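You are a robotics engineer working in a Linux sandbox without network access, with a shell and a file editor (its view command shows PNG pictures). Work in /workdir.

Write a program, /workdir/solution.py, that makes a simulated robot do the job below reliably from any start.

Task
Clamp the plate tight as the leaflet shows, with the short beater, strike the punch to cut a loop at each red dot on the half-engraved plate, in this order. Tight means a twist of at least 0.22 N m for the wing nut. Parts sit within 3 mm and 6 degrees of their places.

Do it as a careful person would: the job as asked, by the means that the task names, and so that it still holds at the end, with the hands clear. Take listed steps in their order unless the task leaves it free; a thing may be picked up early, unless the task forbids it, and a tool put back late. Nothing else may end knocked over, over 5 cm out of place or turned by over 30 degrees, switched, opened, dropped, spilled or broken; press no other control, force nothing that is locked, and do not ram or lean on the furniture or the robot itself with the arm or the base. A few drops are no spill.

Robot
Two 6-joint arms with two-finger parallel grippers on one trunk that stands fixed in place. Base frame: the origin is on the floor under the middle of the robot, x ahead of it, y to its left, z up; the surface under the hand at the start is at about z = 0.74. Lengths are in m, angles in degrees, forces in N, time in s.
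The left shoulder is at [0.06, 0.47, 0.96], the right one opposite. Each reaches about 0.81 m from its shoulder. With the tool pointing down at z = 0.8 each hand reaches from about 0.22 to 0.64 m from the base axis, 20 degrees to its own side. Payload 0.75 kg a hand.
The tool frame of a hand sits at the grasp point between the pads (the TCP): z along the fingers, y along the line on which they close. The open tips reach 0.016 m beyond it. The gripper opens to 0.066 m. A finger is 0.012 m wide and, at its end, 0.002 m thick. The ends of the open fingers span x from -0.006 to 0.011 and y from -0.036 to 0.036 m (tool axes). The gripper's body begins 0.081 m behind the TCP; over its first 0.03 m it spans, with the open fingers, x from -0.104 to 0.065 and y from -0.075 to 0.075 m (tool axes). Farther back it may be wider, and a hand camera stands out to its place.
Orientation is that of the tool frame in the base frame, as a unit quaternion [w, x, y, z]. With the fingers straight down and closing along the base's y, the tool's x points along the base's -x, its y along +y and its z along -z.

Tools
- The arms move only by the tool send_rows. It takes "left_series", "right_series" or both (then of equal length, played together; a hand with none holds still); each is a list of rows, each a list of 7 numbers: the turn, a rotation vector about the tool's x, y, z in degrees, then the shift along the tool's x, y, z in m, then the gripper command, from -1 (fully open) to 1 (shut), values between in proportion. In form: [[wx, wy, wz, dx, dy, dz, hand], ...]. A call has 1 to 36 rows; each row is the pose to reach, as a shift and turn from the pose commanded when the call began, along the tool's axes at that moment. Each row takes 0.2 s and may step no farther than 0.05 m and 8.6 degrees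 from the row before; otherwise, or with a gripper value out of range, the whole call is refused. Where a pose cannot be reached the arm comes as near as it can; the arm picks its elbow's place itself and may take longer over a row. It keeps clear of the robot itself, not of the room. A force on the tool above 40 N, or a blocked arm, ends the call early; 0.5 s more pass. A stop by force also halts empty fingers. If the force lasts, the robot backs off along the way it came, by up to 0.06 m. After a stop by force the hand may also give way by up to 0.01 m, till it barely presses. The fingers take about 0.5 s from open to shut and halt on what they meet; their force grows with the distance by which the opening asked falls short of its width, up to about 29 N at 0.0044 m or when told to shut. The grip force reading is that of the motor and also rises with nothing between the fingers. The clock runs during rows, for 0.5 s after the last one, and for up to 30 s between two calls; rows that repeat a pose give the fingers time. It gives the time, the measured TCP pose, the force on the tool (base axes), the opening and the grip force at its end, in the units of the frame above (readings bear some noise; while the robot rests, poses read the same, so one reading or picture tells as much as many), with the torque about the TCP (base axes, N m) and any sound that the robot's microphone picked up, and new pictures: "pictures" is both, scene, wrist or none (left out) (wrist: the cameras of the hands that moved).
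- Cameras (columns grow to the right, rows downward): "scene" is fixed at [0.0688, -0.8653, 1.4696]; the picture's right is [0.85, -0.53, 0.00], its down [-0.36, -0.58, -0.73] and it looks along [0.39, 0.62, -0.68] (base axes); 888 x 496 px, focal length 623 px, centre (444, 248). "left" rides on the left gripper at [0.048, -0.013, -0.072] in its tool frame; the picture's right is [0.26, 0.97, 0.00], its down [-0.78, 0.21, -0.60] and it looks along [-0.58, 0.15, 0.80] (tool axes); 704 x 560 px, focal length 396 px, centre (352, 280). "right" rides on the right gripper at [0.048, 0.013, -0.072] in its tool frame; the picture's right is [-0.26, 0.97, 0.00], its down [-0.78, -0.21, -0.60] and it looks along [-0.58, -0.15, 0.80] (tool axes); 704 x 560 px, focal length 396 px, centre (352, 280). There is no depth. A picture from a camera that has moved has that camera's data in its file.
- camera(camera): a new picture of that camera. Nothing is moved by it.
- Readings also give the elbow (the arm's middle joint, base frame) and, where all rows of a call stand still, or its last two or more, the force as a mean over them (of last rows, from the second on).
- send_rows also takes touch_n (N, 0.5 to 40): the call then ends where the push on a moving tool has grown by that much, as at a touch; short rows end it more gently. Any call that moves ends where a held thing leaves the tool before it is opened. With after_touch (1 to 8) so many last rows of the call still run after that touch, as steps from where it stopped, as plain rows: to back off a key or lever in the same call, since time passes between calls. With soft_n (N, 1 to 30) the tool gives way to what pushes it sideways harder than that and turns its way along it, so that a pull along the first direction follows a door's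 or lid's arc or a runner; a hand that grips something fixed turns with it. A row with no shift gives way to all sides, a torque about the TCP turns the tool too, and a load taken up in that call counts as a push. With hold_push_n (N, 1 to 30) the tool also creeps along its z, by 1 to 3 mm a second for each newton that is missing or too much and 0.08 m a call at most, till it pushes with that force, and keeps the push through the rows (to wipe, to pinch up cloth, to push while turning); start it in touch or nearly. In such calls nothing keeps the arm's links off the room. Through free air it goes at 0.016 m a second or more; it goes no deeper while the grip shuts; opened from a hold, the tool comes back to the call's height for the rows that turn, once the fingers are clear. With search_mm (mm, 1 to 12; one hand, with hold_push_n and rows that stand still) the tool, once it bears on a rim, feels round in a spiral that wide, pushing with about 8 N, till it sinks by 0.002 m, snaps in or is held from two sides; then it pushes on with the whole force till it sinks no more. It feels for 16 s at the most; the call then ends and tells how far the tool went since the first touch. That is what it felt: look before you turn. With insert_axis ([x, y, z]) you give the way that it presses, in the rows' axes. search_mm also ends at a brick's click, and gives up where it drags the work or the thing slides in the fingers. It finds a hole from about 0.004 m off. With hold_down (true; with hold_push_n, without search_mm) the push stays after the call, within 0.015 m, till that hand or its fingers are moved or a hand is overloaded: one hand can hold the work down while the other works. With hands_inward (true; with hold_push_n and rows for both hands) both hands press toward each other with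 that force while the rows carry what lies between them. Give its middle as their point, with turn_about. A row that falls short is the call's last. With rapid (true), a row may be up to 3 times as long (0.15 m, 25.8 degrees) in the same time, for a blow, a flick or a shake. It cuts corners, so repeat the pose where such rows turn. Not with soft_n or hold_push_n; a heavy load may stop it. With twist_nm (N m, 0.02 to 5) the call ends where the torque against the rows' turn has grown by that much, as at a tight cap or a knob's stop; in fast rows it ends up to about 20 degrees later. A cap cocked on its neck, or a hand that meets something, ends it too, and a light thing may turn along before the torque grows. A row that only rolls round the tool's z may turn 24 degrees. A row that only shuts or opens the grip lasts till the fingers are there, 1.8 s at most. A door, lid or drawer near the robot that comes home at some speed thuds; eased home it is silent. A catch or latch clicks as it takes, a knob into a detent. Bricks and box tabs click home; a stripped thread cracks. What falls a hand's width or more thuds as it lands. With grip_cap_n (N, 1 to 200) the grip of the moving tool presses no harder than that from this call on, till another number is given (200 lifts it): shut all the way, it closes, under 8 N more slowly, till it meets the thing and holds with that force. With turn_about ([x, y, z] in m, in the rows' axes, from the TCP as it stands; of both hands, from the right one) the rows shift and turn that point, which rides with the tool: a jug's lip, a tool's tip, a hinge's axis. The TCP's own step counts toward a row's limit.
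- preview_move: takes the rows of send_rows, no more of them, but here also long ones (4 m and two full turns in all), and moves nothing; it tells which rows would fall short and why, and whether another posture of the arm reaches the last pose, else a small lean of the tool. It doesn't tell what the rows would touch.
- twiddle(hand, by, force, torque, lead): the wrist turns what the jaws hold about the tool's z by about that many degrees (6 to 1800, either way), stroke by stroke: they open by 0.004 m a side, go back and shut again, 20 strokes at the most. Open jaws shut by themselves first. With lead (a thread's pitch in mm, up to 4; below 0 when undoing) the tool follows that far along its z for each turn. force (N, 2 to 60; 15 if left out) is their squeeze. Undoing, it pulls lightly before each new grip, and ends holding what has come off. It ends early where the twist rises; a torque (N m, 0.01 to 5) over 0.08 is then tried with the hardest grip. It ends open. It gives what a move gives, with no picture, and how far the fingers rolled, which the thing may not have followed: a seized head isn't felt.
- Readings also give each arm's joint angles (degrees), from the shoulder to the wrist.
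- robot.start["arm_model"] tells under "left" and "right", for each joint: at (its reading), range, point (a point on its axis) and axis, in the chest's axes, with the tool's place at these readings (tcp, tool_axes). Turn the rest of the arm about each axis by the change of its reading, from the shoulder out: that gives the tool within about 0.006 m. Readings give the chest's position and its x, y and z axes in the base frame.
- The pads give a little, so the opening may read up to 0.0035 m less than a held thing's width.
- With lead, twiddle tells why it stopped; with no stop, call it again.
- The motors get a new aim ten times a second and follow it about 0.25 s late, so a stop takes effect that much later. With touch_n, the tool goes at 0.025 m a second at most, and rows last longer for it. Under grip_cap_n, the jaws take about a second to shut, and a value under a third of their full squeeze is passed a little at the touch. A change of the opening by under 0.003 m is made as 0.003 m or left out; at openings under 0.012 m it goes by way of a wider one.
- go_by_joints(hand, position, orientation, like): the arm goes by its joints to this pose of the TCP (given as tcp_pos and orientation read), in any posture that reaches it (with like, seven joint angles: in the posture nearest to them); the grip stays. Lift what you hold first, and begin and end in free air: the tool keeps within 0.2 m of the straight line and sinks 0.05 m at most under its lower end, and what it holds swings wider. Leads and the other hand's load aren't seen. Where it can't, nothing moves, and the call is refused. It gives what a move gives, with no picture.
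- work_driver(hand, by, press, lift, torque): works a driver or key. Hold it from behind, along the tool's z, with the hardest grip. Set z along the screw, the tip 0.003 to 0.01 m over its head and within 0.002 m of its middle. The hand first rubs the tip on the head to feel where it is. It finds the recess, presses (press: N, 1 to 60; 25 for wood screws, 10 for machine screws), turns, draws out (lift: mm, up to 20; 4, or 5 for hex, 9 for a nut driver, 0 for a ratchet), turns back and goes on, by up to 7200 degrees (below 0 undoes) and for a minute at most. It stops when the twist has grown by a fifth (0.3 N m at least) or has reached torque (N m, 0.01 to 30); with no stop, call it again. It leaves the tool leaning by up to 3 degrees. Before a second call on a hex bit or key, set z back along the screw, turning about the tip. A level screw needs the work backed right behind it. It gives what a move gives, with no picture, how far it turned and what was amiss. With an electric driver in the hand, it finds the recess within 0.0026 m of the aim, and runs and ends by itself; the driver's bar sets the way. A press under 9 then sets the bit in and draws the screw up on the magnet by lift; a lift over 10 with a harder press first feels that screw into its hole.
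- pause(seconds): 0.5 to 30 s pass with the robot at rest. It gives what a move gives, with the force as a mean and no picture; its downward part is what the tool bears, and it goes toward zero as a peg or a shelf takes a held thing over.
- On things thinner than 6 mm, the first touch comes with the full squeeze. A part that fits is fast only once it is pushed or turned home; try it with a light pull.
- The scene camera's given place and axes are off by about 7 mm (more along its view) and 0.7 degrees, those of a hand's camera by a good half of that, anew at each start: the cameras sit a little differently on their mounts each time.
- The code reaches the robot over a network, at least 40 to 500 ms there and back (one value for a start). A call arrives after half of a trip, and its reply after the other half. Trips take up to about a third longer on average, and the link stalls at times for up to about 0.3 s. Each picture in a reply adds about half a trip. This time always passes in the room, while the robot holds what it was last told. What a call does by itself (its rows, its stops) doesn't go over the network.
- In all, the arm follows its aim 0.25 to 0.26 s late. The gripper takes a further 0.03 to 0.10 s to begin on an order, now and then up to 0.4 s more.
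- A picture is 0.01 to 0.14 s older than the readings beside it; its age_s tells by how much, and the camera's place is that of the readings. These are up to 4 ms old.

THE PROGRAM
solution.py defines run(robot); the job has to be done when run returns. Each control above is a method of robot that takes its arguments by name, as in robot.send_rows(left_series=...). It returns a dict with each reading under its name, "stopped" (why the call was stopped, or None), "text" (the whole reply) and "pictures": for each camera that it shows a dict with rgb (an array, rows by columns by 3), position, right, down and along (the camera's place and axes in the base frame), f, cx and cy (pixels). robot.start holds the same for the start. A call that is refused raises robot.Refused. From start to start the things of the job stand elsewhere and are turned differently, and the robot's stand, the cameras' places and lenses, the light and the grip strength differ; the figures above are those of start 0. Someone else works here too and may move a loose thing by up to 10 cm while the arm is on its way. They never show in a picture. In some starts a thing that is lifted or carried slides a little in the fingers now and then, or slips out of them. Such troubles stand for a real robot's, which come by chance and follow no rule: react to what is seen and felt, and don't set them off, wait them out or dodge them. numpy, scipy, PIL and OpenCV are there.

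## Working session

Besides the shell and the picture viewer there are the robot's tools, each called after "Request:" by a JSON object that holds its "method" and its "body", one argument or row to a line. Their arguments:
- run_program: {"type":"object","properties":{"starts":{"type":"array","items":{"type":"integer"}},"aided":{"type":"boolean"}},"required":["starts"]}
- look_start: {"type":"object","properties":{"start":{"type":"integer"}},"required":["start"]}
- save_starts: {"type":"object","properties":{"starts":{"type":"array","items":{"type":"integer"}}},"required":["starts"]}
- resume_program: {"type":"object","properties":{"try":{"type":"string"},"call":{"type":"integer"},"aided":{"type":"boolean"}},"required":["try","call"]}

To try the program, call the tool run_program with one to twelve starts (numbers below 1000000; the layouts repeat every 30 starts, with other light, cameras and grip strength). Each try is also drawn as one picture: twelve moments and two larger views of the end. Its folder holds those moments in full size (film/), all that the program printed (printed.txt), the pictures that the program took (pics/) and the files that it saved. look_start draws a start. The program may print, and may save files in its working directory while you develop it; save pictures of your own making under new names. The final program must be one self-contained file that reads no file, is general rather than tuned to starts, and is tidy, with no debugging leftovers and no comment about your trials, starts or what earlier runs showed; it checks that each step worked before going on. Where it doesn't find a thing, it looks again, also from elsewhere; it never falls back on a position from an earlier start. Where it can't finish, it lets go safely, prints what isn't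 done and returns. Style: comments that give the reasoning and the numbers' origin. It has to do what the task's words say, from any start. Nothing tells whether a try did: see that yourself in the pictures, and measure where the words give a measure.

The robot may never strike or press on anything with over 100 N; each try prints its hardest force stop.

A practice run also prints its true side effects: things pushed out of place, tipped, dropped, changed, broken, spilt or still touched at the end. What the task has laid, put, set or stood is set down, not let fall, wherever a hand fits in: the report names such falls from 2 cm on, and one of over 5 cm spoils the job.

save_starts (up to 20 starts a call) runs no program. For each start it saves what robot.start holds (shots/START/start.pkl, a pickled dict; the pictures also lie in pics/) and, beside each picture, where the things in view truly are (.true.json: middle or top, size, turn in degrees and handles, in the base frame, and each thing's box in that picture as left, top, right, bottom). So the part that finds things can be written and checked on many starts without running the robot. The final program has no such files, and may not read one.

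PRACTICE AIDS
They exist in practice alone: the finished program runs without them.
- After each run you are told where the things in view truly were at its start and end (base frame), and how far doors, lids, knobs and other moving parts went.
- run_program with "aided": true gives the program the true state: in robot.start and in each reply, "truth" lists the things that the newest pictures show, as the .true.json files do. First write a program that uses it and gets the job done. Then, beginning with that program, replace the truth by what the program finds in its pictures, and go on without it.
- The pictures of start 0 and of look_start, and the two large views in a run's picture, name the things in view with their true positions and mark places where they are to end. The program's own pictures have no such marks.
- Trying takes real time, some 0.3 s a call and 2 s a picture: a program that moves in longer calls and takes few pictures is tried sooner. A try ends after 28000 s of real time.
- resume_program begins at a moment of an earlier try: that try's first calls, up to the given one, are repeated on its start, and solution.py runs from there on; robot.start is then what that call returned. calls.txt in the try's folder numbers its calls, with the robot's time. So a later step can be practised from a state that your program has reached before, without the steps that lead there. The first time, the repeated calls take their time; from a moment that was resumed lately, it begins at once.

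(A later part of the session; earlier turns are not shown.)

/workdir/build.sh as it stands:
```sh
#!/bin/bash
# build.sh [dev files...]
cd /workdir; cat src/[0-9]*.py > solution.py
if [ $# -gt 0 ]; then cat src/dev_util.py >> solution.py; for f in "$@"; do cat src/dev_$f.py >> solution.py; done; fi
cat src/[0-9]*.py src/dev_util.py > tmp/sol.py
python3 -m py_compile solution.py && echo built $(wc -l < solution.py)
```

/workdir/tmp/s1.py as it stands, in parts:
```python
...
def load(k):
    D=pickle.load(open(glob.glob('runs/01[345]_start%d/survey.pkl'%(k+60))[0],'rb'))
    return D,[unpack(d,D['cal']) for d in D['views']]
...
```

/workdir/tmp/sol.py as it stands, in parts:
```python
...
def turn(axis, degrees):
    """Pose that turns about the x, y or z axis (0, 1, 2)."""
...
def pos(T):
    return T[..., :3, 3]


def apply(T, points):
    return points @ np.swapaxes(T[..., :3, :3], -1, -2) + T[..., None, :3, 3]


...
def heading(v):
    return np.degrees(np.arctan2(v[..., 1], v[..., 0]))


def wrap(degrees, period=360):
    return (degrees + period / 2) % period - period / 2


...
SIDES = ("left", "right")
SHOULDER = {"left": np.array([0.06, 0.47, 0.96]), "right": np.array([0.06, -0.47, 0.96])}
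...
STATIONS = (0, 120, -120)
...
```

```bash
cd /workdir; cat src/75_handle.py src/dev_util.py src/dev_b.py src/dev_c.py src/dev_e.py src/dev_a.py
```

```text
# ----------------------------------------------------------------------------------------------
# Taking and putting. The hand's camera sees both the part and its place, so what is corrected
# is the gap between the two, in which the arm's own errors cancel.
# ----------------------------------------------------------------------------------------------

class Lost(Exception):
    """A part is not where it was thought to be, on the table or in the hand."""


def visible_share(arm, tool, shape, T, others=()):
    """The share of a shape's edges that the hand's camera would see from a tool pose."""
    view = copy.copy(arm.view)
    view.tool, view.camera, view.opening = tool, tool @ arm.mount, MAX_OPENING
    points = apply(T, outline(view, shape, T, 12)[0])
    return (view.inside(view.project(points), 15) & ~view.hidden(points, others)).mean()


def lookout(shop, arm, thing, tool, terrain):
    """A posture a little back from and over a tool pose, with a good view of a thing."""
    best, best_score = None, -np.inf
    skin = np.r_[BODY_SKIN, finger_points(MAX_OPENING)]
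    others, top = shop.solids(thing.middle, thing), apply(thing.pose, thing.shape.corners)[:, 2].max()
    for back in (0, 0.025, 0.05, 0.08):
        for up in (0.02, 0.04, 0.07, 0.1):
            q = posture(arm.side, shift(up * EZ) @ tool @ shift(0, 0, -back), ik(arm.side, tool))
            T = fk(arm.side, q)
            # The hand stays above the thing's top, in case it has been moved under it.
            if terrain.gap(terrain.wide, T[None], skin)[0] > 4 * MM and apply(T, skin)[:, 2].min() > top + 3 * MM:
                score = visible_share(arm, T, thing.shape, thing.pose, others) - 2 * (back + up)
                if score > best_score:
                    best, best_score = q, score
    if best is None:
        raise Failed(f"there is no room to look at the {thing.name}")
    return best


def refit(shop, views, thing, stray=6, reaches=(22, 14, 8, 5, 3, 3)):
    """Fits a thing that stands on a level top to new views of it."""
    spin = 0.01 if thing.name in ("anvil", "ring", "post", "stand") else stray
    return fit_shape(views, thing.shape, thing.pose, freedom([stray, stray, 1.5], [0.5, 0.5, spin]),
                     reaches, shop.solids(thing.middle, thing))


class Hold:
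    """A thing in a hand. `grip` is the tool's pose in the thing's frame."""

    def __init__(self, shop, arm, thing, kind, grip):
        self.shop, self.arm, self.thing, self.kind, self.grip = shop, arm, thing, kind, grip
        self.skin = np.concatenate([cover(solid, 8 * MM) for solid in thing.shape.solids])

    @property
    def pose(self):
        return self.arm.tool @ inv(self.grip)

    def check(self):
        if self.arm.opening < self.kind.width * 0.6 - 2 * MM:
            raise Lost(f"the {self.thing.name} is not in the hand")

    def measure(self, view):
        """Sees how the thing sits in the fingers: it can slide along the pads and pivot between them."""
        self.check()
        guess = view.tool @ inv(self.grip)
        # The fit turns the thing about its own origin, so the pivot between the pads is moved there.
        A = np.eye(6)
        A[:3, 3:] = np.cross(np.eye(3), pos(view.tool) - pos(guess)).T * -1
        prior = freedom([3, 1, 3], self.kind.play, view.tool)
        fit = fit_shape([view], self.thing.shape, guess, A.T @ prior @ A, (24, 16, 10, 6, 4, 3, 3))
        if fit.match > 0.45:
            self.grip = inv(fit.pose) @ view.tool
        return fit

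    def carry(self, pose):
        """Takes the thing to a pose in free air."""
        goal = posture(self.arm.side, pose @ self.grip, self.arm.q, pos(inv(self.grip)))
        self.shop.travel(self.arm, goal, self.shop.terrain(self.thing), apply(inv(self.grip), self.skin))
        self.check()

    def line_up(self, pose, height, tolerance=0.6 * MM):
        return self.arm.line_up(pose @ self.grip, height, pos(inv(self.grip)), tolerance)

    def above(self, pose):
        """How far the thing is over a pose."""
        return self.pose[2, 3] - pose[2, 3]

    def release(self, rise=0.04):
        arm = self.arm
        self.thing.pose = self.pose
        arm.load = 0.0
        arm.relax()
        arm.set_grip(self.kind.loose)
        arm.follow(arm.line(arm.tool, shift(rise * EZ) @ arm.tool, 0.01), 0.012)


def take(shop, thing, kind, move):
    """Takes a thing as planned, after a last look at it."""
    arm, terrain = shop.arms[move.side], shop.terrain()
    tool = move.start @ move.grip
    arm.open_to(MAX_OPENING)
    shop.travel(arm, lookout(shop, arm, thing, tool, terrain), terrain)
    view = arm.look()
    fit = refit(shop, [view], thing)
    dbg("take", thing, view, fit)
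    if fit.match < 0.5:
        raise Lost(f"the {thing.name} is not where it was")
    tool = fit.pose @ inv(thing.pose) @ tool
    thing.pose = fit.pose @ inv(thing.pose) @ move.start
    above = shift(0.03 * EZ) @ tool
    arm.open_to(kind.wide)
    hover = arm.dipped(posture(arm.side, tool, arm.q), -7 * MM)
    arm.follow(arm.line(arm.tool, above) + arm.line(above, fk(arm.side, hover)), 0.012)
    arm.follow([arm.line_up(tool, 7 * MM, tolerance=1.2 * MM)], 0.004)
    dbg("at", untwist(arm.tool @ inv(tool))[3:] * 57, (pos(arm.tool) - pos(tool)) * 1e3)
    arm.set_grip(0)
    hold = Hold(shop, arm, thing, kind, inv(thing.pose) @ arm.tool)
    dbg("width", arm.opening)
    arm.load = kind.mass
    arm.follow(arm.line(arm.tool, shift(0.03 * EZ) @ arm.tool), 0.01)
    hold.check()
    return hold


def set_down(hold, pose):
    """Stands a thing on a level top."""
    arm = hold.arm
    hold.carry(shift(0.02 * EZ) @ pose)
    view = arm.look()
    fit = hold.measure(view)
    dbg("held", hold.thing, view, fit)
    arm.drive(arm.q, [arm.dipped(hold.line_up(pose, 8 * MM, 3 * MM), 2.5 * MM)], 0.003)
    dbg("down", hold.above(pose) * 1e3)
    hold.release()


def align(hold, goal, entry):
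    """Brings a thing just over its place (block frame) by sight. Gives that place as this arm sees it,
    and the posture in which the thing enters it."""
    shop, arm, thing = hold.shop, hold.arm, hold.thing
    site, spread = shop.block, inv(freedom([2.5] * 3, [0.5] * 3))
    hold.carry(shift((entry + 0.03) * EZ) @ site @ goal)
    for k in range(4):
        view = arm.look()
        held = hold.measure(view)
        others = shop.solids(hold.pose[:3, 3], thing, block=False) + [(s, hold.pose) for s in thing.shape.solids]
        fit = fit_shape([view], BLOCK, site, inv(spread), (14, 9, 5, 3, 3), others)
        if fit.match > 0.45:
            site, spread = fit.pose, inv(fit.information)
        spread = spread + inv(freedom([0.4] * 3, [0.1] * 3))
        mouth = shift((entry - MM) * EZ) @ site @ goal
        before = arm.q
        landing = hold.line_up(mouth, 7 * MM)
        dbg("align", thing, view, held, fit, pos(inv(shop.block) @ site) * 1e3, pos(inv(hold.grip)) * 1e3)
        if k and abs(arm.q - before).max() < 0.6:
            break
    return site @ goal, landing


def press_to(hold, seat, depth):
    """Pushes a thing down till it is no more than `depth` over its seat, feeling round if it catches."""
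    for radius in (1.5, 2.5, 3.5, 4.5):
        dbg("press", hold.above(seat) * 1e3, depth * 1e3, hold.arm.force, (pos(hold.pose) - pos(seat))[:2] * 1e3)
        if hold.above(seat) < depth:
            return True
        hold.arm.stir(radius * MM)
    return hold.above(seat) < depth


def insert(hold, goal, entry):
    """Puts a thing into its place; `entry` is the height over that at which it could catch on a rim."""
    arm = hold.arm
    for attempt in range(4):
        seat, landing = align(hold, goal, entry)
        # 5 mm of overtravel press with 5 to 15 N, depending on the arm's reach.
        arm.drive(arm.q, [arm.dipped(landing, 5 * MM)], 0.003)
        entered = press_to(hold, seat, entry - 2.8 * MM)
        while entered and hold.above(seat) > 1.2 * MM:
            before = hold.above(seat)
            down = min(before + 3 * MM, 8 * MM)
            arm.drive(arm.q, arm.line(arm.tool, shift(0, 0, -down) @ arm.tool, 0.004), 0.003)
            entered = press_to(hold, seat, max(before - 2 * MM, 2.2 * MM))
            if before < 3 * MM:
                break
        if entered:
            dbg("seat", hold.above(seat) * 1e3, arm.force)
            return hold.release()
        arm.follow(arm.line(arm.tool, shift(0, 0, entry + 0.01 - hold.above(seat)) @ arm.tool, 0.005), 0.006)
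    raise Failed(f"the {hold.thing.name} does not go into its place")


import pickle
np.set_printoptions(linewidth=200, suppress=True, precision=2)
def draw(view, things, scale=1, crop=None, size=None):
    """things: list of (shape, T). returns BGR image"""
    im = np.clip(view.image, 0, 255).astype(np.uint8)[:, :, ::-1].copy()
    o = np.zeros(2)
    if crop is not None:
        c = view.project(np.asarray(crop[0], float)[None])[0]; w = int(crop[1] * view.f / np.linalg.norm(crop[0] - pos(view.camera)))
        o = np.clip(np.round(c - w), -5000, 5000); M = np.float32([[1, 0, -o[0]], [0, 1, -o[1]]]); im = cv2.warpAffine(im, M, (2 * w, 2 * w))
        scale = (size or 400) / (2 * w)
    im = cv2.resize(im, None, fx=scale, fy=scale, interpolation=cv2.INTER_CUBIC if scale > 1 else cv2.INTER_AREA)
    for shape, T in things:
        P, n, c = outline(view, shape, T, 4.0)
        if not len(P): continue
        W = apply(T, P); hid = view.hidden(W)
        for uv, h in zip(view.project(W), hid):
            x = ((uv - o + .5) * scale - .5) * 16
            if abs(x).max() < 1e6: cv2.circle(im, (int(x[0]), int(x[1])), 14, (0, 0, 255) if h else (0, 255, 0), -1, cv2.LINE_AA, 4)
    return im
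def mont(ims, cols, scale=1.0):
    ims = [cv2.resize(i, None, fx=scale, fy=scale, interpolation=cv2.INTER_AREA) for i in ims]
    h = max(i.shape[0] for i in ims); w = max(i.shape[1] for i in ims); rows = (len(ims) + cols - 1) // cols
    M = np.zeros((rows * h, cols * w, 3), np.uint8)
    for k, i in enumerate(ims): M[k // cols * h:k // cols * h + i.shape[0], k % cols * w:k % cols * w + i.shape[1]] = i
    return M
class FakeArm:
    pass
def pack(v):
    return dict(side=v.arm.side, motors=v.motors, opening=v.opening, rgb=v.rgb, f=v.f, c=v.centre, offsets=v.arm.offsets.copy(), mount=v.arm.mount.copy())
def unpack(d, cal=None):
    a = FakeArm(); a.side, a.motors, a.opening = d['side'], d['motors'], d['opening']
    a.offsets, a.mount = (d['offsets'], d['mount']) if cal is None else cal[d['side']]
    return View(a, dict(rgb=d['rgb'], f=d['f'], cx=d['c'][0] + .5, cy=d['c'][1] + .5))
_vinit = View.__init__
def _init(self, arm, picture):
    _vinit(self, arm, picture); self.rgb = picture['rgb']
View.__init__ = _init
HOME_Q=np.array([0,-25,115,0,80,0.])
def dev_calibrate(robot,V=None):
    arms={s:Arm(robot,s) for s in SIDES}; cal=Calibration(arms); truth={}
    def look(a):
        v=a.look()
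        if V is not None: V.append(v)
        for t in a.reply.get('truth',[]): truth[(t['name'],tuple(t['centre']))]=t
        return v
    for t in robot.start.get('truth',[]): truth[(t['name'],tuple(t['centre']))]=t
    for s,a in arms.items(): a.sync(HOME_Q)
    for s,sg in (('right',1),('left',-1)):
        a=arms[s]
        for yaw,pitch,lean,d in ((25,-5,0,.40),(-10,5,10,.30),(120,-10,-20,.27),(45,15,-10,.24),(-35,-15,15,.27)):
            tgt=np.array([.47,-.03,.77]) if cal.block is None else pos(cal.block)
            for k in range(12):
                T=viewpoint(a,tgt,d,yaw*sg,pitch,lean*sg)
                rad=unit((tgt-SHOULDER[s])*[1,1,0]); T=about(tgt,twist(np.r_[0,0,0,np.radians(-4*k)*np.cross(EZ,rad)]))@T
                q=ik(s,T)
                if joint_room(q)>3: break
            if joint_room(q)<0: continue
            a.follow([q],0.04); v=look(a)
            f=spot_block(v,None if cal.block is None else pos(cal.block))
            if f: cal.add(v,f)
        a.follow([HOME_Q],0.04)
    return arms,cal,truth,look
NAMES={'round anvil':('anvil',ANVIL),'leather ring':('ring',RING),'half-engraved plate':('plate',PLATE),'heel post':('post',POST),'clamp strap':('strap',STRAP),'wing nut':('nut',NUT),'short beater':('beater',BEATER),'teal punch':('punch',PUNCH),'punch stand':('stand',STAND),'leaflet':('leaflet',LEAFLET)}
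def truth_pose(t):
    n,sh=NAMES[t['name']]
    return n,sh,shift(t['centre'])@turn(2,t['yaw']+(90 if n in('plate','leaflet') else 0))@turn(0,t['tilt'] if n!='punch' else 0)@shift(-sh.middle)
DBG={'n':0,'calls':0}
class Counting:
    def __init__(s,r): s.r=r
    def __getattr__(s,n):
        a=getattr(s.r,n)
        if n in('send_rows','go_by_joints','camera','pause','twiddle','preview_move'):
            def f(**k):
                DBG['calls']+=1; r=a(**k); DBG['t']=r.get('time_s',0) if isinstance(r,dict) else 0; return r
            return f
        return a
def dbg(tag,*a):
    out=[tag]; view=None; th=None; things=[]
    for x in a:
        if isinstance(x,View): view=x
        elif isinstance(x,Thing): th=x; out.append(x.name)
        elif isinstance(x,Fit):
            out.append('m%.2f/%d'%(x.match,x.count)); things.append((BLOCK if things or th is None else th.shape,x.pose))
            if len(things)==1 and th is not None and tag=='take': out.append(str(((pos(x.pose)-pos(th.pose))*1e3).round(1)))
        elif isinstance(x,float): out.append('%.4g'%x)
        else: out.append(str(x))
    if view is not None:
        DBG['n']+=1; out.append('#%d'%DBG['n']); cv2.imwrite('d%03d.jpg'%DBG['n'],draw(view,things),[1,88])
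    LOG(' '.join(out))
def LOG(s):
    with open('log.txt','a') as f: f.write('[%d %.0fs] %s\n'%(DBG['calls'],DBG.get('t',0),s))
def save_state(shop,name):
    rs=[(a,a.robot) for a in shop.arms.values()]
    for a,r in rs: a.robot=None
    import io
    pickle.dump((shop_state(shop),dict(DBG)),open('state_%s.pkl'%name,'wb'))
    for a,r in rs: a.robot=r
    LOG('STATE %s at call %d'%(name,DBG['calls']))
def shop_state(shop):
    arms={s:{k:v for k,v in a.__dict__.items() if k not in('view','reply','robot')} for s,a in shop.arms.items()}
    c=shop.calibration
    return dict(arms=arms,views={s:pack(a.view) for s,a in shop.arms.items()},cal={k:v for k,v in c.__dict__.items() if k!='arms'},things=[(t.name,t.pose,t.placed) for t in shop.things])
SHAPES={n:s for n,s in NAMES.values()}
def load_state(robot,path):
    st,d=pickle.load(open(path,'rb')); DBG.update(d); shop=Shop.__new__(Shop); shop.arms={}
    for s,v in st['arms'].items():
        a=Arm.__new__(Arm); a.__dict__.update(v); a.robot=robot; a.view=unpack(st['views'][s]); a.view.arm=a; shop.arms[s]=a
    shop.calibration=Calibration(shop.arms); shop.calibration.__dict__.update(st['cal']); shop.rng=np.random.default_rng(0); shop.things=[]
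    for n,T,p in st['things']:
        t=Thing(n,SHAPES[n],T); t.placed=p; shop.things.append(t)
    return shop
def dev_shop(robot):
    shop=Shop(robot); cal=shop.calibration; truth=list(robot.start.get('truth',[]))
    for s,a in shop.arms.items(): a.sync(PARKED)
    for s,sg in (('right',1),('left',-1)):
        a=shop.arms[s]; V=[]
        for yaw,pitch,lean,d in ((25,-5,0,.40),(-10,5,10,.30),(120,-10,-20,.27),(45,15,-10,.24),(-35,-15,15,.27)):
            tgt=np.array([.47,-.03,.77]) if cal.block is None else pos(cal.block)
            for k in range(12):
                T=viewpoint(a,tgt,d,yaw*sg,pitch,lean*sg)
                rad=unit((tgt-SHOULDER[s])*[1,1,0]); T=about(tgt,twist(np.r_[0,0,0,np.radians(-4*k)*np.cross(EZ,rad)]))@T
                q=ik(s,T)
                if joint_room(q)>3: break
            if joint_room(q)<0: continue
            a.follow([q],0.044); v=a.look(); V.append(v); truth+=a.reply.get('truth',[])
            f=spot_block(v,None if cal.block is None else pos(cal.block))
            if f: cal.add(v,f)
        m=spot_fingers(V)
        if m: cal.mounts[s]=m; cal.solve()
        a.follow([PARKED],0.044)
    truth+=robot.camera(camera='scene').get('truth',[])
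    for t in truth:
        n,sh,T=truth_pose(t)
        if not any(x.name==n and np.linalg.norm(pos(x.pose)-pos(T))<.01 for x in shop.things): shop.things.append(Thing(n,sh,T))
    LOG('things %d block %s'%(len(shop.things),cal.x[:4]*[1e3,1e3,1e3,1]))
    return shop
def dev_bring(shop,name,goal,entry,goals=None,slack=None):
    kind=KINDS[name]
    th=min([t for t in shop.things if t.name==name and not t.placed],key=lambda t:np.linalg.norm(pos(t.pose)-SHOULDER['right']))
    for k in range(4):
        mv,arr=plan_move(kind,th.pose,shop.block@(goal if goals is None else goals),slack,shop.terrain(th),shop.block,shop.rng)
        LOG('plan %s %s arr %s cost %.1f tilt %d>%d'%(name,mv.side,arr,mv.cost,angle_between((mv.start@mv.grip)[:3,2],-EZ),angle_between((mv.end@mv.grip)[:3,2],-EZ)))
        try: h=take(shop,th,kind,mv)
        except Lost as e: LOG(str(e)); shop.find_again(th); continue
        if arr: insert(h,inv(shop.block)@mv.end,entry); break
        set_down(h,mv.end)
    th.placed=True
    a=h.arm; v=a.look(); f=fit_shape([v],th.shape,th.pose,freedom([3]*3,[2,2,3]),others=shop.solids(th.middle,th))
    b=fit_shape([v],BLOCK,shop.block,freedom([2.5]*3,[.5]*3),others=shop.solids(th.middle,block=False))
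    dbg('done',th,v,f,b,pos(inv(b.pose)@f.pose)*1e3,[(((t['centre']-pos(shop.block))*1e3).round(),t['yaw'],t['tilt']) for t in a.reply.get('truth',[]) if NAMES[t['name']][0]==name and np.linalg.norm(t['centre']-th.middle)<.03])
    th.pose=shop.block@inv(b.pose)@f.pose
def leaning(T,most,rises=(0,)):
    opts=[(a,t,r) for r in rises for a,t in [(0,0)]+[(a,t) for t in most for a in range(0,360,45)]]
    return np.array([shift(0,0,r*MM)@T@turn(2,a)@turn(0,t)@turn(2,-a) for a,t,r in opts]),np.array([t*.2+r*.15 for a,t,r in opts])
def run(robot):
    robot=Counting(robot); shop=load_state(robot,'/workdir/runs/017_start0/state_plate.pkl')
    for a in (120,-120,0):
        g=turn(2,a)@shift(.135,0,0)
        dev_bring(shop,'post',g,.0095); save_state(shop,'post%d'%a)
    for a in (120,-120):
        g=turn(2,a)@shift(.108,0,.04)
        dev_bring(shop,'strap',g,.0284); save_state(shop,'strap%d'%a)
def run(robot):
    robot=Counting(robot); shop=load_state(robot,'/workdir/runs/020_start0/state_strap120.pkl')
    kind=KINDS['nut']; th=[t for t in shop.things if t.name=='nut' and t.middle[1]<-.23][0]
    goals=shop.block@turn(2,120)@shift(.108,0,.066)@turn(2,np.arange(0,180,10))
    # upright on the table where the left arm reaches it
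    for k in range(5):
        ter=shop.terrain(th); start=Station(kind,th.pose,ter,(kind.width,kind.wide)); goal=Station(kind,goals,ter,(kind.width,kind.loose))
        goal.costs[:,angle_between(kind.grips[:,:3,2],-EZ)>6]=np.inf
        mv=Move(kind,start,goal); arr=np.isfinite(mv.cost)
        if not arr:
            best=np.inf; spots=parking_poses(kind,ter,shop.block,shop.rng); stops=[]
            for n in range(150):
                st=Station(kind,next(spots),ter,(kind.width,kind.wide)); m=Move(kind,start,st); c=m.cost+min(Move(kind,st,goal).cost,20+30*angle_between(st.poses[0][:3,2],EZ)/90)
                if c<best: best,mv=c,m
        LOG('plan %s arr %s cost %.1f tilt %d>%d to %s %d'%(mv.side,arr,mv.cost,angle_between((mv.start@mv.grip)[:3,2],-EZ),angle_between((mv.end@mv.grip)[:3,2],-EZ),pos(mv.end),angle_between(mv.end[:3,2],EZ)))
        h=take(shop,th,kind,mv)
        if arr: break
        set_down(h,mv.end); shop.find_again(th); LOG('now %s %d'%(pos(th.pose),angle_between(th.pose[:3,2],EZ)))
    seat,landing=align(h,inv(shop.block)@mv.end,.0024); save_state(shop,'nut'); pickle.dump((h.grip,seat,landing,h.arm.side,shop.things.index(th)),open('hold.pkl','wb'))
def tr(a,name='wing nut'):
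    return [(t['centre'][2],t['yaw'],t['tilt']) for t in a.reply.get('truth',[]) if t['name']==name and t['centre'][2]>.8]
def st(tag,a,S):
    t=a.reply['text']
    LOG('%s %s q6 %.1f lag6 %.2f F%s Mz%s w%.1f %s %s'%(tag,(pos(a.tool@shift(PAD_X,0,.007))-pos(S))*1e3,a.q[5],a.motors[5]-a.command_q[5],a.force,a.reply[a.side+'_ft_torque'][2],a.opening*1e3,tr(a),t[t.find('ound'):][:60] if 'ound' in t else ''))
def run(robot):
    robot=Counting(robot); shop=load_state(robot,'/workdir/runs/026_start0/state_low.pkl'); a=shop.arms['left']
    S,yaw,z=pickle.load(open('/workdir/runs/026_start0/nut.pkl','rb'))
    M=0
    for n in range(3):
        Ts=[S@shift(0,0,z)@turn(2,yaw+k)@pinch((0,0,18),90,0,7) for k in (0,180)]
        T=[T for T in Ts if -165<=ik('left',T)[5]<15][0]; q=ik('left',T)
        a.follow([np.r_[a.q[:5],q[5]]],.04)
        a.follow([a.line_up(T,.003,tolerance=.001)],.004); a.set_grip(0); st('grip',a,S); tight=False
        a.drive(a.q,[a.dipped(a.q,.003)],.003)
        N=30
        for k in range(N):
            a.ease([a.aim+[0,0,0,0,0,6]],.02,**({'pictures':'wrist'} if k==N-1 else {}))
            if k==N-1 or abs(a.reply['left_ft_torque'][2])>.14: st('turn',a,S)
            M=max(M,abs(a.reply['left_ft_torque'][2]))
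            if M>2 or (M>.5 and abs(a.reply['left_ft_torque'][2])<.2): tight=True; v=a.look(); dbg('v',v); st('end',a,S); break
        if tight: break
        yaw=tr(a)[0][1]; z=tr(a)[0][0]-.77-.0127
        a.set_grip(.054)
    save_state(shop,'low'); pickle.dump((S,yaw,z),open('nut.pkl','wb'))
def run(robot):
    robot=Counting(robot); shop=Shop(robot); shop.survey(); save_state(shop,'cal')
    dev_bring(shop,'anvil',np.eye(4),.0053); save_state(shop,'anvil')
    dev_bring(shop,'ring',np.eye(4),.0047); save_state(shop,'ring')
    dev_bring(shop,'plate',shift(0,0,.012),.006); save_state(shop,'plate')
```

View /workdir/start0/pics/000_scene.png

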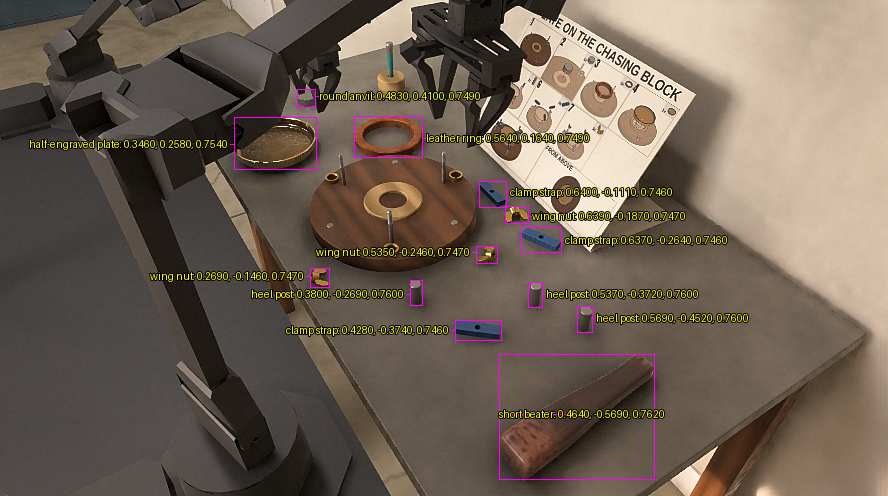

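```bash
cd /workdir; ls runs | tail -8; ls runs/027_start0 | head -30; ls tmp | tr '\n' ' '; cat tmp/p2.py; python3 - <<'E'
import pickle
L=pickle.load(open('tmp/layouts.pkl','rb'))
print(type(L),len(L)); 
k=list(L)[0] if isinstance(L,dict) else 0
print(L[k] if not isinstance(L[k],(list,tuple)) else [type(x) for x in L[k]])
E
```

```text
020_start0
021_start0
022_start0
023_start0
024_start0
025_start0
026_start0
027_start0
calls.txt
film
film.png
log.txt
pics
printed.txt
solution.py
G.pkl a.png b.png ba0.py ba1.py ba2.py blk.py c1.py c_anvil.png c_beater.png c_nut.png c_plate.png c_post.png c_punch.png c_ring.png c_strap.png carve.py edge.py f1.py f_fg.py f_fg2.py f_nut.py f_pl.py f_pl2.py f_rest.py f_rest2.py fr.py fr2.py grid.py km.py lay.py layouts.pkl lib.py m.py m0.png m1.png m2.png o1.txt o2.txt occ-1.npy occ1.npy p1.py p2.py pf.py poses.pkl runs s1.py s2.py s3.py s4.py s5.py s6.py sol.py tmp tools_montage.py v1.py v2.py from sol import *
L=pickle.load(open('layouts.pkl','rb'))
SH={n:s for n,s in NAMES.values()}
for k in range(30):
    B=L[k]['block']; P=L[k]['parts']; out=[]
    for i,(n,T) in enumerate(P):
        if n not in KINDS: continue
        ter=Terrain([(BLOCK,B)]+[(SH[m],U) for j,(m,U) in enumerate(P) if j!=i])
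        kd=KINDS[n]; st=Station(kd,T,ter,(kd.width,kd.wide)); c=(st.costs+kd.grip_costs).min()
        if c>2.5:
            c0=apply(T,kd.shape.middle[None])[0]; s='left' if c0[1]>0.05 else 'right'
            r=c0-SHOULDER[s]
            out.append('%s c%.1f (%.2f,%.2f) d%.3f rel%d blk%d'%(n,c,*c0[:2],np.hypot(*r[:2]),wrap(heading(T[:3,0])-heading(r),180),np.hypot(*(c0-pos(B))[:2])*1e3-151))
    print(k,' | '.join(out))
<class 'dict'> 30
{'parts': [['anvil', array([[-0.54463904, -0.83867057,  0.        ,  0.483     ],
       [ 0.83867057, -0.54463904,  0.        ,  0.41      ],
       [ 0.        ,  0.        ,  1.        ,  0.74      ],
       [ 0.        ,  0.        ,  0.        ,  1.        ]])], ['ring', array([[-0.20791169,  0.9781476 ,  0.        ,  0.564     ],
       [-0.9781476 , -0.20791169,  0.        ,  0.164     ],
       [ 0.        ,  0.        ,  1.        ,  0.74      ],
       [ 0.        ,  0.        ,  0.        ,  1.        ]])], ['plate', array([[-0.20791169, -0.9781476 ,  0.        ,  0.346     ],
       [ 0.9781476 , -0.20791169,  0.        ,  0.258     ],
       [ 0.        ,  0.        ,  1.        ,  0.74      ],
       [ 0.        ,  0.        ,  0.        ,  1.        ]])], ['post', array([[ 0.98768834, -0.15643447,  0.        ,  0.38      ],
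       [ 0.15643447,  0.98768834,  0.        , -0.269     ],
       [ 0.        ,  0.        ,  1.        ,  0.74      ],
       [ 0.        ,  0.        ,  0.        ,  1.        ]])], ['strap', array([[-0.05233596,  0.99862953,  0.        ,  0.64      ],
       [-0.99862953, -0.05233596,  0.        , -0.111     ],
       [ 0.        ,  0.        ,  1.        ,  0.74      ],
       [ 0.        ,  0.        ,  0.        ,  1.        ]])], ['post', array([[-0.32556815,  0.94551858,  0.        ,  0.537     ],
       [-0.94551858, -0.32556815,  0.        , -0.372     ],
       [ 0.        ,  0.        ,  1.        ,  0.74      ],
       [ 0.        ,  0.        ,  0.        ,  1.        ]])], ['strap', array([[ 0.75470958,  0.65605903,  0.        ,  0.428     ],
       [-0.65605903,  0.75470958,  0.        , -0.374     ],
       [ 0.        ,  0.        ,  1.        ,  0.74      ],
       [ 0.        ,  0.        ,  0.        ,  1.        ]])], ['post', array([[-0.9998477 , -0.01745241,  0.        ,  0.569     ],
       [ 0.01745241, -0.9998477 ,  0.        , -0.452     ],
       [ 0.        ,  0.        ,  1.        ,  0.74      ],
       [ 0.        ,  0.        ,  0.        ,  1.        ]])], ['strap', array([[-0.39073113, -0.92050485,  0.        ,  0.637     ],
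       [ 0.92050485, -0.39073113,  0.        , -0.264     ],
       [ 0.        ,  0.        ,  1.        ,  0.74      ],
       [ 0.        ,  0.        ,  0.        ,  1.        ]])], ['nut', array([[ 0.94551858, -0.11135087, -0.30593399,  0.64290066],
       [-0.32556815, -0.3233864 , -0.88849683, -0.17567167],
       [ 0.        ,  0.93969262, -0.34202014,  0.75136076],
       [ 0.        ,  0.        ,  0.        ,  1.        ]])], ['nut', array([[ 0.2923717 ,  0.32707549,  0.89863252,  0.25754244],
       [ 0.95630476, -0.09999701, -0.27473953, -0.14249707],
       [ 0.        ,  0.93969262, -0.34202014,  0.75136076],
       [ 0.        ,  0.        ,  0.        ,  1.        ]])], ['beater', array([[-0.99756405,  0.06975647,  0.        ,  0.464     ],
       [-0.06975647, -0.99756405,  0.        , -0.569     ],
       [ 0.        ,  0.        ,  1.        ,  0.74      ],
       [ 0.        ,  0.        ,  0.        ,  1.        ]])], ['nut', array([[-0.88294759, -0.16056873, -0.44115896,  0.54062478],
       [-0.46947156,  0.30198586,  0.82969934, -0.25657867],
       [ 0.        ,  0.93969262, -0.34202014,  0.75136076],
       [ 0.        ,  0.        ,  0.        ,  1.        ]])], ['punch', array([[-0.10452846,  0.9945219 ,  0.        ,  0.669     ],
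       [-0.9945219 , -0.10452846,  0.        ,  0.343     ],
       [ 0.        ,  0.        ,  1.        ,  0.746     ],
       [ 0.        ,  0.        ,  0.        ,  1.        ]])], ['leaflet', array([[ 0.99756405,  0.06975647,  0.        ,  0.70473507],
       [-0.06975647,  0.99756405,  0.        , -0.1212685 ],
       [ 0.        ,  0.        ,  1.        ,  0.7405    ],
       [ 0.        ,  0.        ,  0.        ,  1.        ]])], ['stand', array([[-0.10452846,  0.9945219 ,  0.        ,  0.67      ],
       [-0.9945219 , -0.10452846,  0.        ,  0.346     ],
       [ 0.        ,  0.        ,  1.        ,  0.74      ],
       [ 0.        ,  0.        ,  0.        ,  1.        ]])]], 'block': array([[ 0.99995215,  0.00978227,  0.        ,  0.4503831 ],
       [-0.00978227,  0.99995215,  0.        , -0.0615866 ],
       [ 0.        ,  0.        ,  1.        ,  0.77038095],
       [ 0.        ,  0.        ,  0.        ,  1.        ]])}
```

```bash
cd /workdir; ./build.sh e; cd tmp; time python3 p2.py; python3 - <<'E'
from sol import *
L=pickle.load(open('layouts.pkl','rb'))
for k in range(30):
    B=L[k]['block']; s=[apply(B@turn(2,a),np.array([[.108,0,0]]))[0] for a in STATIONS]
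    st=[T for n,T in L[k]['parts'] if n=='stand'][0]; be=[T for n,T in L[k]['parts'] if n=='beater'][0]
    d=lambda p,side: np.hypot(*(p-SHOULDER[side])[:2])
    print(k,pos(B)[:2].round(3),'far %.3f %.3f'%(d(s[0],'left'),d(s[0],'right')),'L %.3f R %.3f'%(d(s[1],'left'),d(s[2],'right')),'dots %.3f %.3f'%tuple(d(pos(B)-[.05,0,0],x) for x in SIDES),'stand %.3f'%d(pos(st),'left'),'beater',pos(be)[:2].round(2),int(wrap(heading(be[:3,0]))))
E
```

```text
built 1792
0 strap cinf (0.64,-0.11) d0.682 rel55 blk44 | strap cinf (0.64,-0.26) d0.613 rel-86 blk124
1 
2 
3 nut cinf (0.72,-0.48) d0.663 rel-60 blk272 | nut cinf (0.68,-0.16) d0.695 rel49 blk33
4 
5 
6 
7 post c2.7 (0.65,-0.05) d0.720 rel16 blk44
8 strap cinf (0.65,-0.10) d0.695 rel-20 blk54
9 
10 
11 
12 
13 nut cinf (0.63,-0.04) d0.712 rel-80 blk43
14 strap cinf (0.75,-0.33) d0.702 rel-67 blk251
15 strap cinf (0.64,-0.11) d0.683 rel-10 blk48 | strap c4.4 (0.74,-0.27) d0.714 rel-22 blk233
16 nut cinf (0.65,-0.23) d0.637 rel13 blk70
17 
18 nut cinf (0.70,-0.27) d0.675 rel-40 blk208
19 
20 
21 
22 
23 nut cinf (0.68,-0.15) d0.700 rel48 blk112
24 nut cinf (0.69,-0.36) d0.637 rel-89 blk289 | nut cinf (0.65,-0.12) d0.687 rel-85 blk57
25 
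26 nut cinf (0.76,-0.26) d0.725 rel48 blk240
27 post c3.7 (0.65,-0.01) d0.742 rel-44 blk45
28 nut cinf (0.66,-0.26) d0.632 rel-72 blk169
29 nut cinf (0.74,-0.37) d0.689 rel82 blk240 | nut cinf (0.65,-0.25) d0.632 rel53 blk94
0 [ 0.45 -0.06] far 0.729 0.644 L 0.552 R 0.460 dots 0.631 0.532 stand 0.622 beater [ 0.46 -0.57] -176
1 [ 0.46 -0.01] far 0.695 0.686 L 0.515 R 0.505 dots 0.591 0.579 stand 0.595 beater [ 0.44 -0.47] 7
2 [ 0.46 -0.06] far 0.733 0.655 L 0.557 R 0.470 dots 0.635 0.540 stand 0.600 beater [ 0.45 -0.52] -5
3 [ 0.51 -0.11] far 0.805 0.660 L 0.627 R 0.473 dots 0.705 0.535 stand 0.526 beater [ 0.5  -0.45] 3
4 [ 0.46 -0.1 ] far 0.765 0.622 L 0.591 R 0.436 dots 0.671 0.502 stand 0.546 beater [ 0.51 -0.6 ] 163
5 [ 0.46 -0.1 ] far 0.766 0.625 L 0.592 R 0.439 dots 0.672 0.505 stand 0.623 beater [ 0.45 -0.52] 0
6 [ 0.5  -0.06] far 0.768 0.685 L 0.587 R 0.500 dots 0.662 0.567 stand 0.570 beater [ 0.44 -0.57] 158
7 [ 0.46 -0.01] far 0.694 0.683 L 0.514 R 0.502 dots 0.590 0.576 stand 0.589 beater [ 0.58 -0.5 ] 165
8 [0.5  0.04] far 0.701 0.750 L 0.516 R 0.569 dots 0.584 0.643 stand 0.685 beater [ 0.53 -0.46] -138
9 [ 0.45 -0.01] far 0.690 0.680 L 0.510 R 0.499 dots 0.586 0.574 stand 0.503 beater [ 0.38 -0.53] -27
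10 [ 0.46 -0.01] far 0.697 0.684 L 0.517 R 0.503 dots 0.593 0.577 stand 0.549 beater [ 0.55 -0.43] 160
11 [ 0.5  -0.07] far 0.765 0.678 L 0.585 R 0.493 dots 0.661 0.560 stand 0.567 beater [ 0.5  -0.55] -17
12 [ 0.45 -0.11] far 0.768 0.616 L 0.594 R 0.430 dots 0.675 0.496 stand 0.586 beater [ 0.38 -0.59] 154
13 [0.46 0.04] far 0.660 0.722 L 0.477 R 0.544 dots 0.549 0.622 stand 0.495 beater [ 0.65 -0.42] 50
14 [ 0.51 -0.01] far 0.736 0.719 L 0.553 R 0.536 dots 0.624 0.606 stand 0.656 beater [ 0.5  -0.42] 0
15 [0.51 0.04] far 0.704 0.751 L 0.519 R 0.570 dots 0.587 0.643 stand 0.636 beater [ 0.51 -0.47] 36
16 [ 0.5  -0.06] far 0.766 0.684 L 0.586 R 0.498 dots 0.661 0.565 stand 0.571 beater [ 0.46 -0.5 ] -38
17 [ 0.45 -0.11] far 0.766 0.612 L 0.593 R 0.427 dots 0.674 0.493 stand 0.660 beater [ 0.45 -0.56] 160
18 [ 0.46 -0.01] far 0.691 0.686 L 0.511 R 0.505 dots 0.587 0.579 stand 0.638 beater [ 0.45 -0.45] 93
19 [ 0.51 -0.07] far 0.772 0.688 L 0.591 R 0.502 dots 0.666 0.568 stand 0.555 beater [ 0.43 -0.53] 31
20 [ 0.46 -0.11] far 0.766 0.622 L 0.593 R 0.436 dots 0.673 0.502 stand 0.618 beater [ 0.42 -0.54] 3
21 [ 0.5  -0.06] far 0.764 0.685 L 0.584 R 0.500 dots 0.659 0.566 stand 0.574 beater [ 0.47 -0.4 ] 106
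22 [0.45 0.04] far 0.661 0.712 L 0.479 R 0.534 dots 0.551 0.612 stand 0.549 beater [ 0.56 -0.43] 74
23 [0.5  0.04] far 0.698 0.750 L 0.513 R 0.569 dots 0.582 0.643 stand 0.472 beater [ 0.65 -0.44] 175
24 [0.51 0.04] far 0.704 0.750 L 0.519 R 0.569 dots 0.587 0.643 stand 0.504 beater [ 0.52 -0.48] 150
25 [ 0.46 -0.01] far 0.697 0.682 L 0.517 R 0.501 dots 0.593 0.575 stand 0.542 beater [ 0.45 -0.42] 0
26 [0.51 0.04] far 0.702 0.753 L 0.517 R 0.573 dots 0.584 0.646 stand 0.632 beater [ 0.56 -0.44] 12
27 [0.45 0.04] far 0.665 0.712 L 0.482 R 0.535 dots 0.554 0.612 stand 0.534 beater [ 0.53 -0.43] 3
28 [ 0.46 -0.01] far 0.697 0.683 L 0.517 R 0.502 dots 0.593 0.576 stand 0.638 beater [ 0.49 -0.48] -169
29 [ 0.5  -0.06] far 0.764 0.686 L 0.584 R 0.501 dots 0.659 0.567 stand 0.684 beater [ 0.68 -0.54] 172
real	1m38.700s
user	1m17.151s
sys	0m21.583s
```

```bash
cd /workdir; tail -5 runs/027_start0/printed.txt; grep -rhi "stop" runs/*/printed.txt | sed 's/[0-9.]\+/N/g' | sort | uniq -c | sort -rn | head -12; tail -3 runs/027_start0/calls.txt | cut -c1-300; cat runs/022_start0/log.txt | cut -c1-170 | head -40
```

```text
    self.send(poses[1:] + poses[-1:] * hold, **options)
    ~~~~~~~~~^^^^^^^^^^^^^^^^^^^^^^^^^^^^^^^^^^^^^^^^^^
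  File "solution.py", line 642, in send
    raise Failed(f"the {self.side} arm was stopped: {self.reply['stopped']}")
<run_path>.Failed: the left arm was stopped: stopped in row 2 (left hand): the held thing left the tool; the commanded pose is now the measured one
      2 STOP stopped in row N (right hand): the force on the tool passed its limit at N N (the readings are from after the stop); the commanded pose is now the measured one
      1 dict_keys(['stopped', 'text', 'time_s', 'left_tcp_pos', 'left_orientation', 'left_ft_force', 'left_ft_torque', 'left_gripper_width', 'left_grasp_force', 'left_joint angles', 'left_elbow', 'right_tcp_pos', 'right_orientation', 'right_ft_force', 'right_ft_torque', 'right_gripper_width', 'right_grasp_force', 'right_joint angles', 'right_elbow', "left joints allow a turn about the tool's z of", 'chest position', 'chest axes', 'truth', 'pictures'])
      1 dict_keys(['stopped', 'text', 'taken', 'truth', 'pictures'])
      1 ['time_s: N', 'right_tcp_pos: [N, -N, N]', 'right_orientation: [-N, N, N, -N]', 'right_ft_force: [N, N, N]', 'right_ft_torque: [-N, N, -N]', 'right_gripper_width: N', 'right_grasp_force: N', 'right_joint angles: [N, N, N, N, N, N, N]', 'right_elbow: [N, -N, N]', 'stops so far: N, the hardest at N N']
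      1 ['time_s: N', 'right_tcp_pos: [N, -N, N]', 'right_orientation: [-N, N, N, -N]', 'right_ft_force: [N, N, -N]', 'right_mean force: [-N, -N, -N]', 'right_ft_torque: [N, -N, N]', 'right_gripper_width: N', 'right_grasp_force: N', 'right_joint angles: [N, N, N, N, -N, N, N]', 'right_elbow: [N, -N, N]', "right joints allow a turn about the tool's z of: [N, -N]", 'stops so far: N, the hardest at N N']
      1 ['time_s: N', 'right_tcp_pos: [N, -N, N]', 'right_orientation: [-N, N, N, -N]', 'right_ft_force: [N, N, -N]', 'right_ft_torque: [N, -N, -N]', 'right_gripper_width: N', 'right_grasp_force: N', 'right_joint angles: [N, N, N, N, -N, N, N]', 'right_elbow: [N, -N, N]', "right joints allow a turn about the tool's z of: [N, -N]", 'stops so far: N, the hardest at N N', "stopped in row N (right hand): the force on the tool changed by as much as was asked; the commanded pose now lies on the row's line, as far along as the tool got"]
      1 STOP stopped in row N (right hand): the force on the tool changed by as much as was asked; the commanded pose now lies on the row's line, as far along as the tool got
      1 N [N, -N, N] [-N, -N, N] [-N -N  N -N   N  N] stopped in row N (right hand): the force on the tool passed its limit at N N (the readings are from after the stop); the commanded pose is now the measured one
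      1 N [N, -N, N] [-N, -N, N] [ N -N  N  -N   N  N] stopped in row N (right hand): the force on the tool passed its limit at N N (the readings are from after the stop); the commanded pose is now the measured one
      1 <run_path>NFailed: the left arm was stopped: stopped in row N (left hand): the held thing left the tool; the commanded pose is now the measured one
      1     raise Failed(f"the {selfNside} arm was stopped: {selfNreply['stopped']}")
594 1092.5 s send_rows
595 1093.7 s send_rows
596 1095.2 s send_rows
[219 442s] plan right arr False cost 0.8 tilt 0>0 to [ 0.47 -0.34  0.75] 109
[221 452s] take nut m0.81/115 [1.4 1.1 1.7] #42
[225 457s] line_up 2 0.3168
[226 459s] at [-0.23  0.35 -0.09] [-1.64 -0.29 -0.84]
[227 460s] width 0.0404
[230 469s] held nut m0.80/117 #43
[231 471s] line_up 0 2.153
[232 473s] down 2.736
[237 481s] find nut 0 []
[239 487s] find nut 1 [np.float64(1.0)]
[239 487s] now [ 0.47 -0.34  0.75] 109
[239 487s] plan right arr False cost 0.8 tilt 5>5 to [ 0.49 -0.43  0.75] 109
[241 495s] take nut m0.91/110 [ 1.2 -0.4  1.2] #44
[244 499s] line_up 2 0.8195
[245 501s] at [ 0.27  0.4  -0.47] [-1.72  0.12 -0.19]
[246 502s] width 0.0408
[249 509s] held nut m0.88/118 #45
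[250 510s] line_up 0 2.082
[251 513s] down 1.317
[256 521s] find nut 0 []
[258 526s] find nut 1 [np.float64(1.0)]
[258 526s] now [ 0.49 -0.42  0.75] 109
[258 526s] plan right arr False cost 2.3 tilt 39>50 to [ 0.5  -0.43  0.74] 20
[260 536s] take nut m0.89/104 [-1.8 -3.   0.9] #46
[261 538s] line_up 0 0.7474
[262 539s] at [-0.31 -0.67  0.12] [2.49 0.05 2.03]
[263 541s] width 0.0408
[266 551s] held nut m0.78/118 #47
[269 556s] line_up 2 1.252
[270 558s] down 2.817
[275 569s] find nut 0 []
[277 574s] find nut 1 []
[279 582s] find nut 2 [np.float64(0.41)]
[283 592s] find nut 3 [np.float64(0.81)]
[283 592s] now [ 0.5  -0.43  0.74] 0
[283 592s] plan right arr True cost 0.6 tilt 4>5 to [0.4  0.03 0.84] 0
[285 600s] take nut m0.99/104 [-1.  -0.7  1.8] #48
[287 603s] line_up 1 0.6048
[288 604s] at [ 0.04  0.26 -0.45] [-2.75  0.43  0.56]
[289 606s] width 0.0408
```

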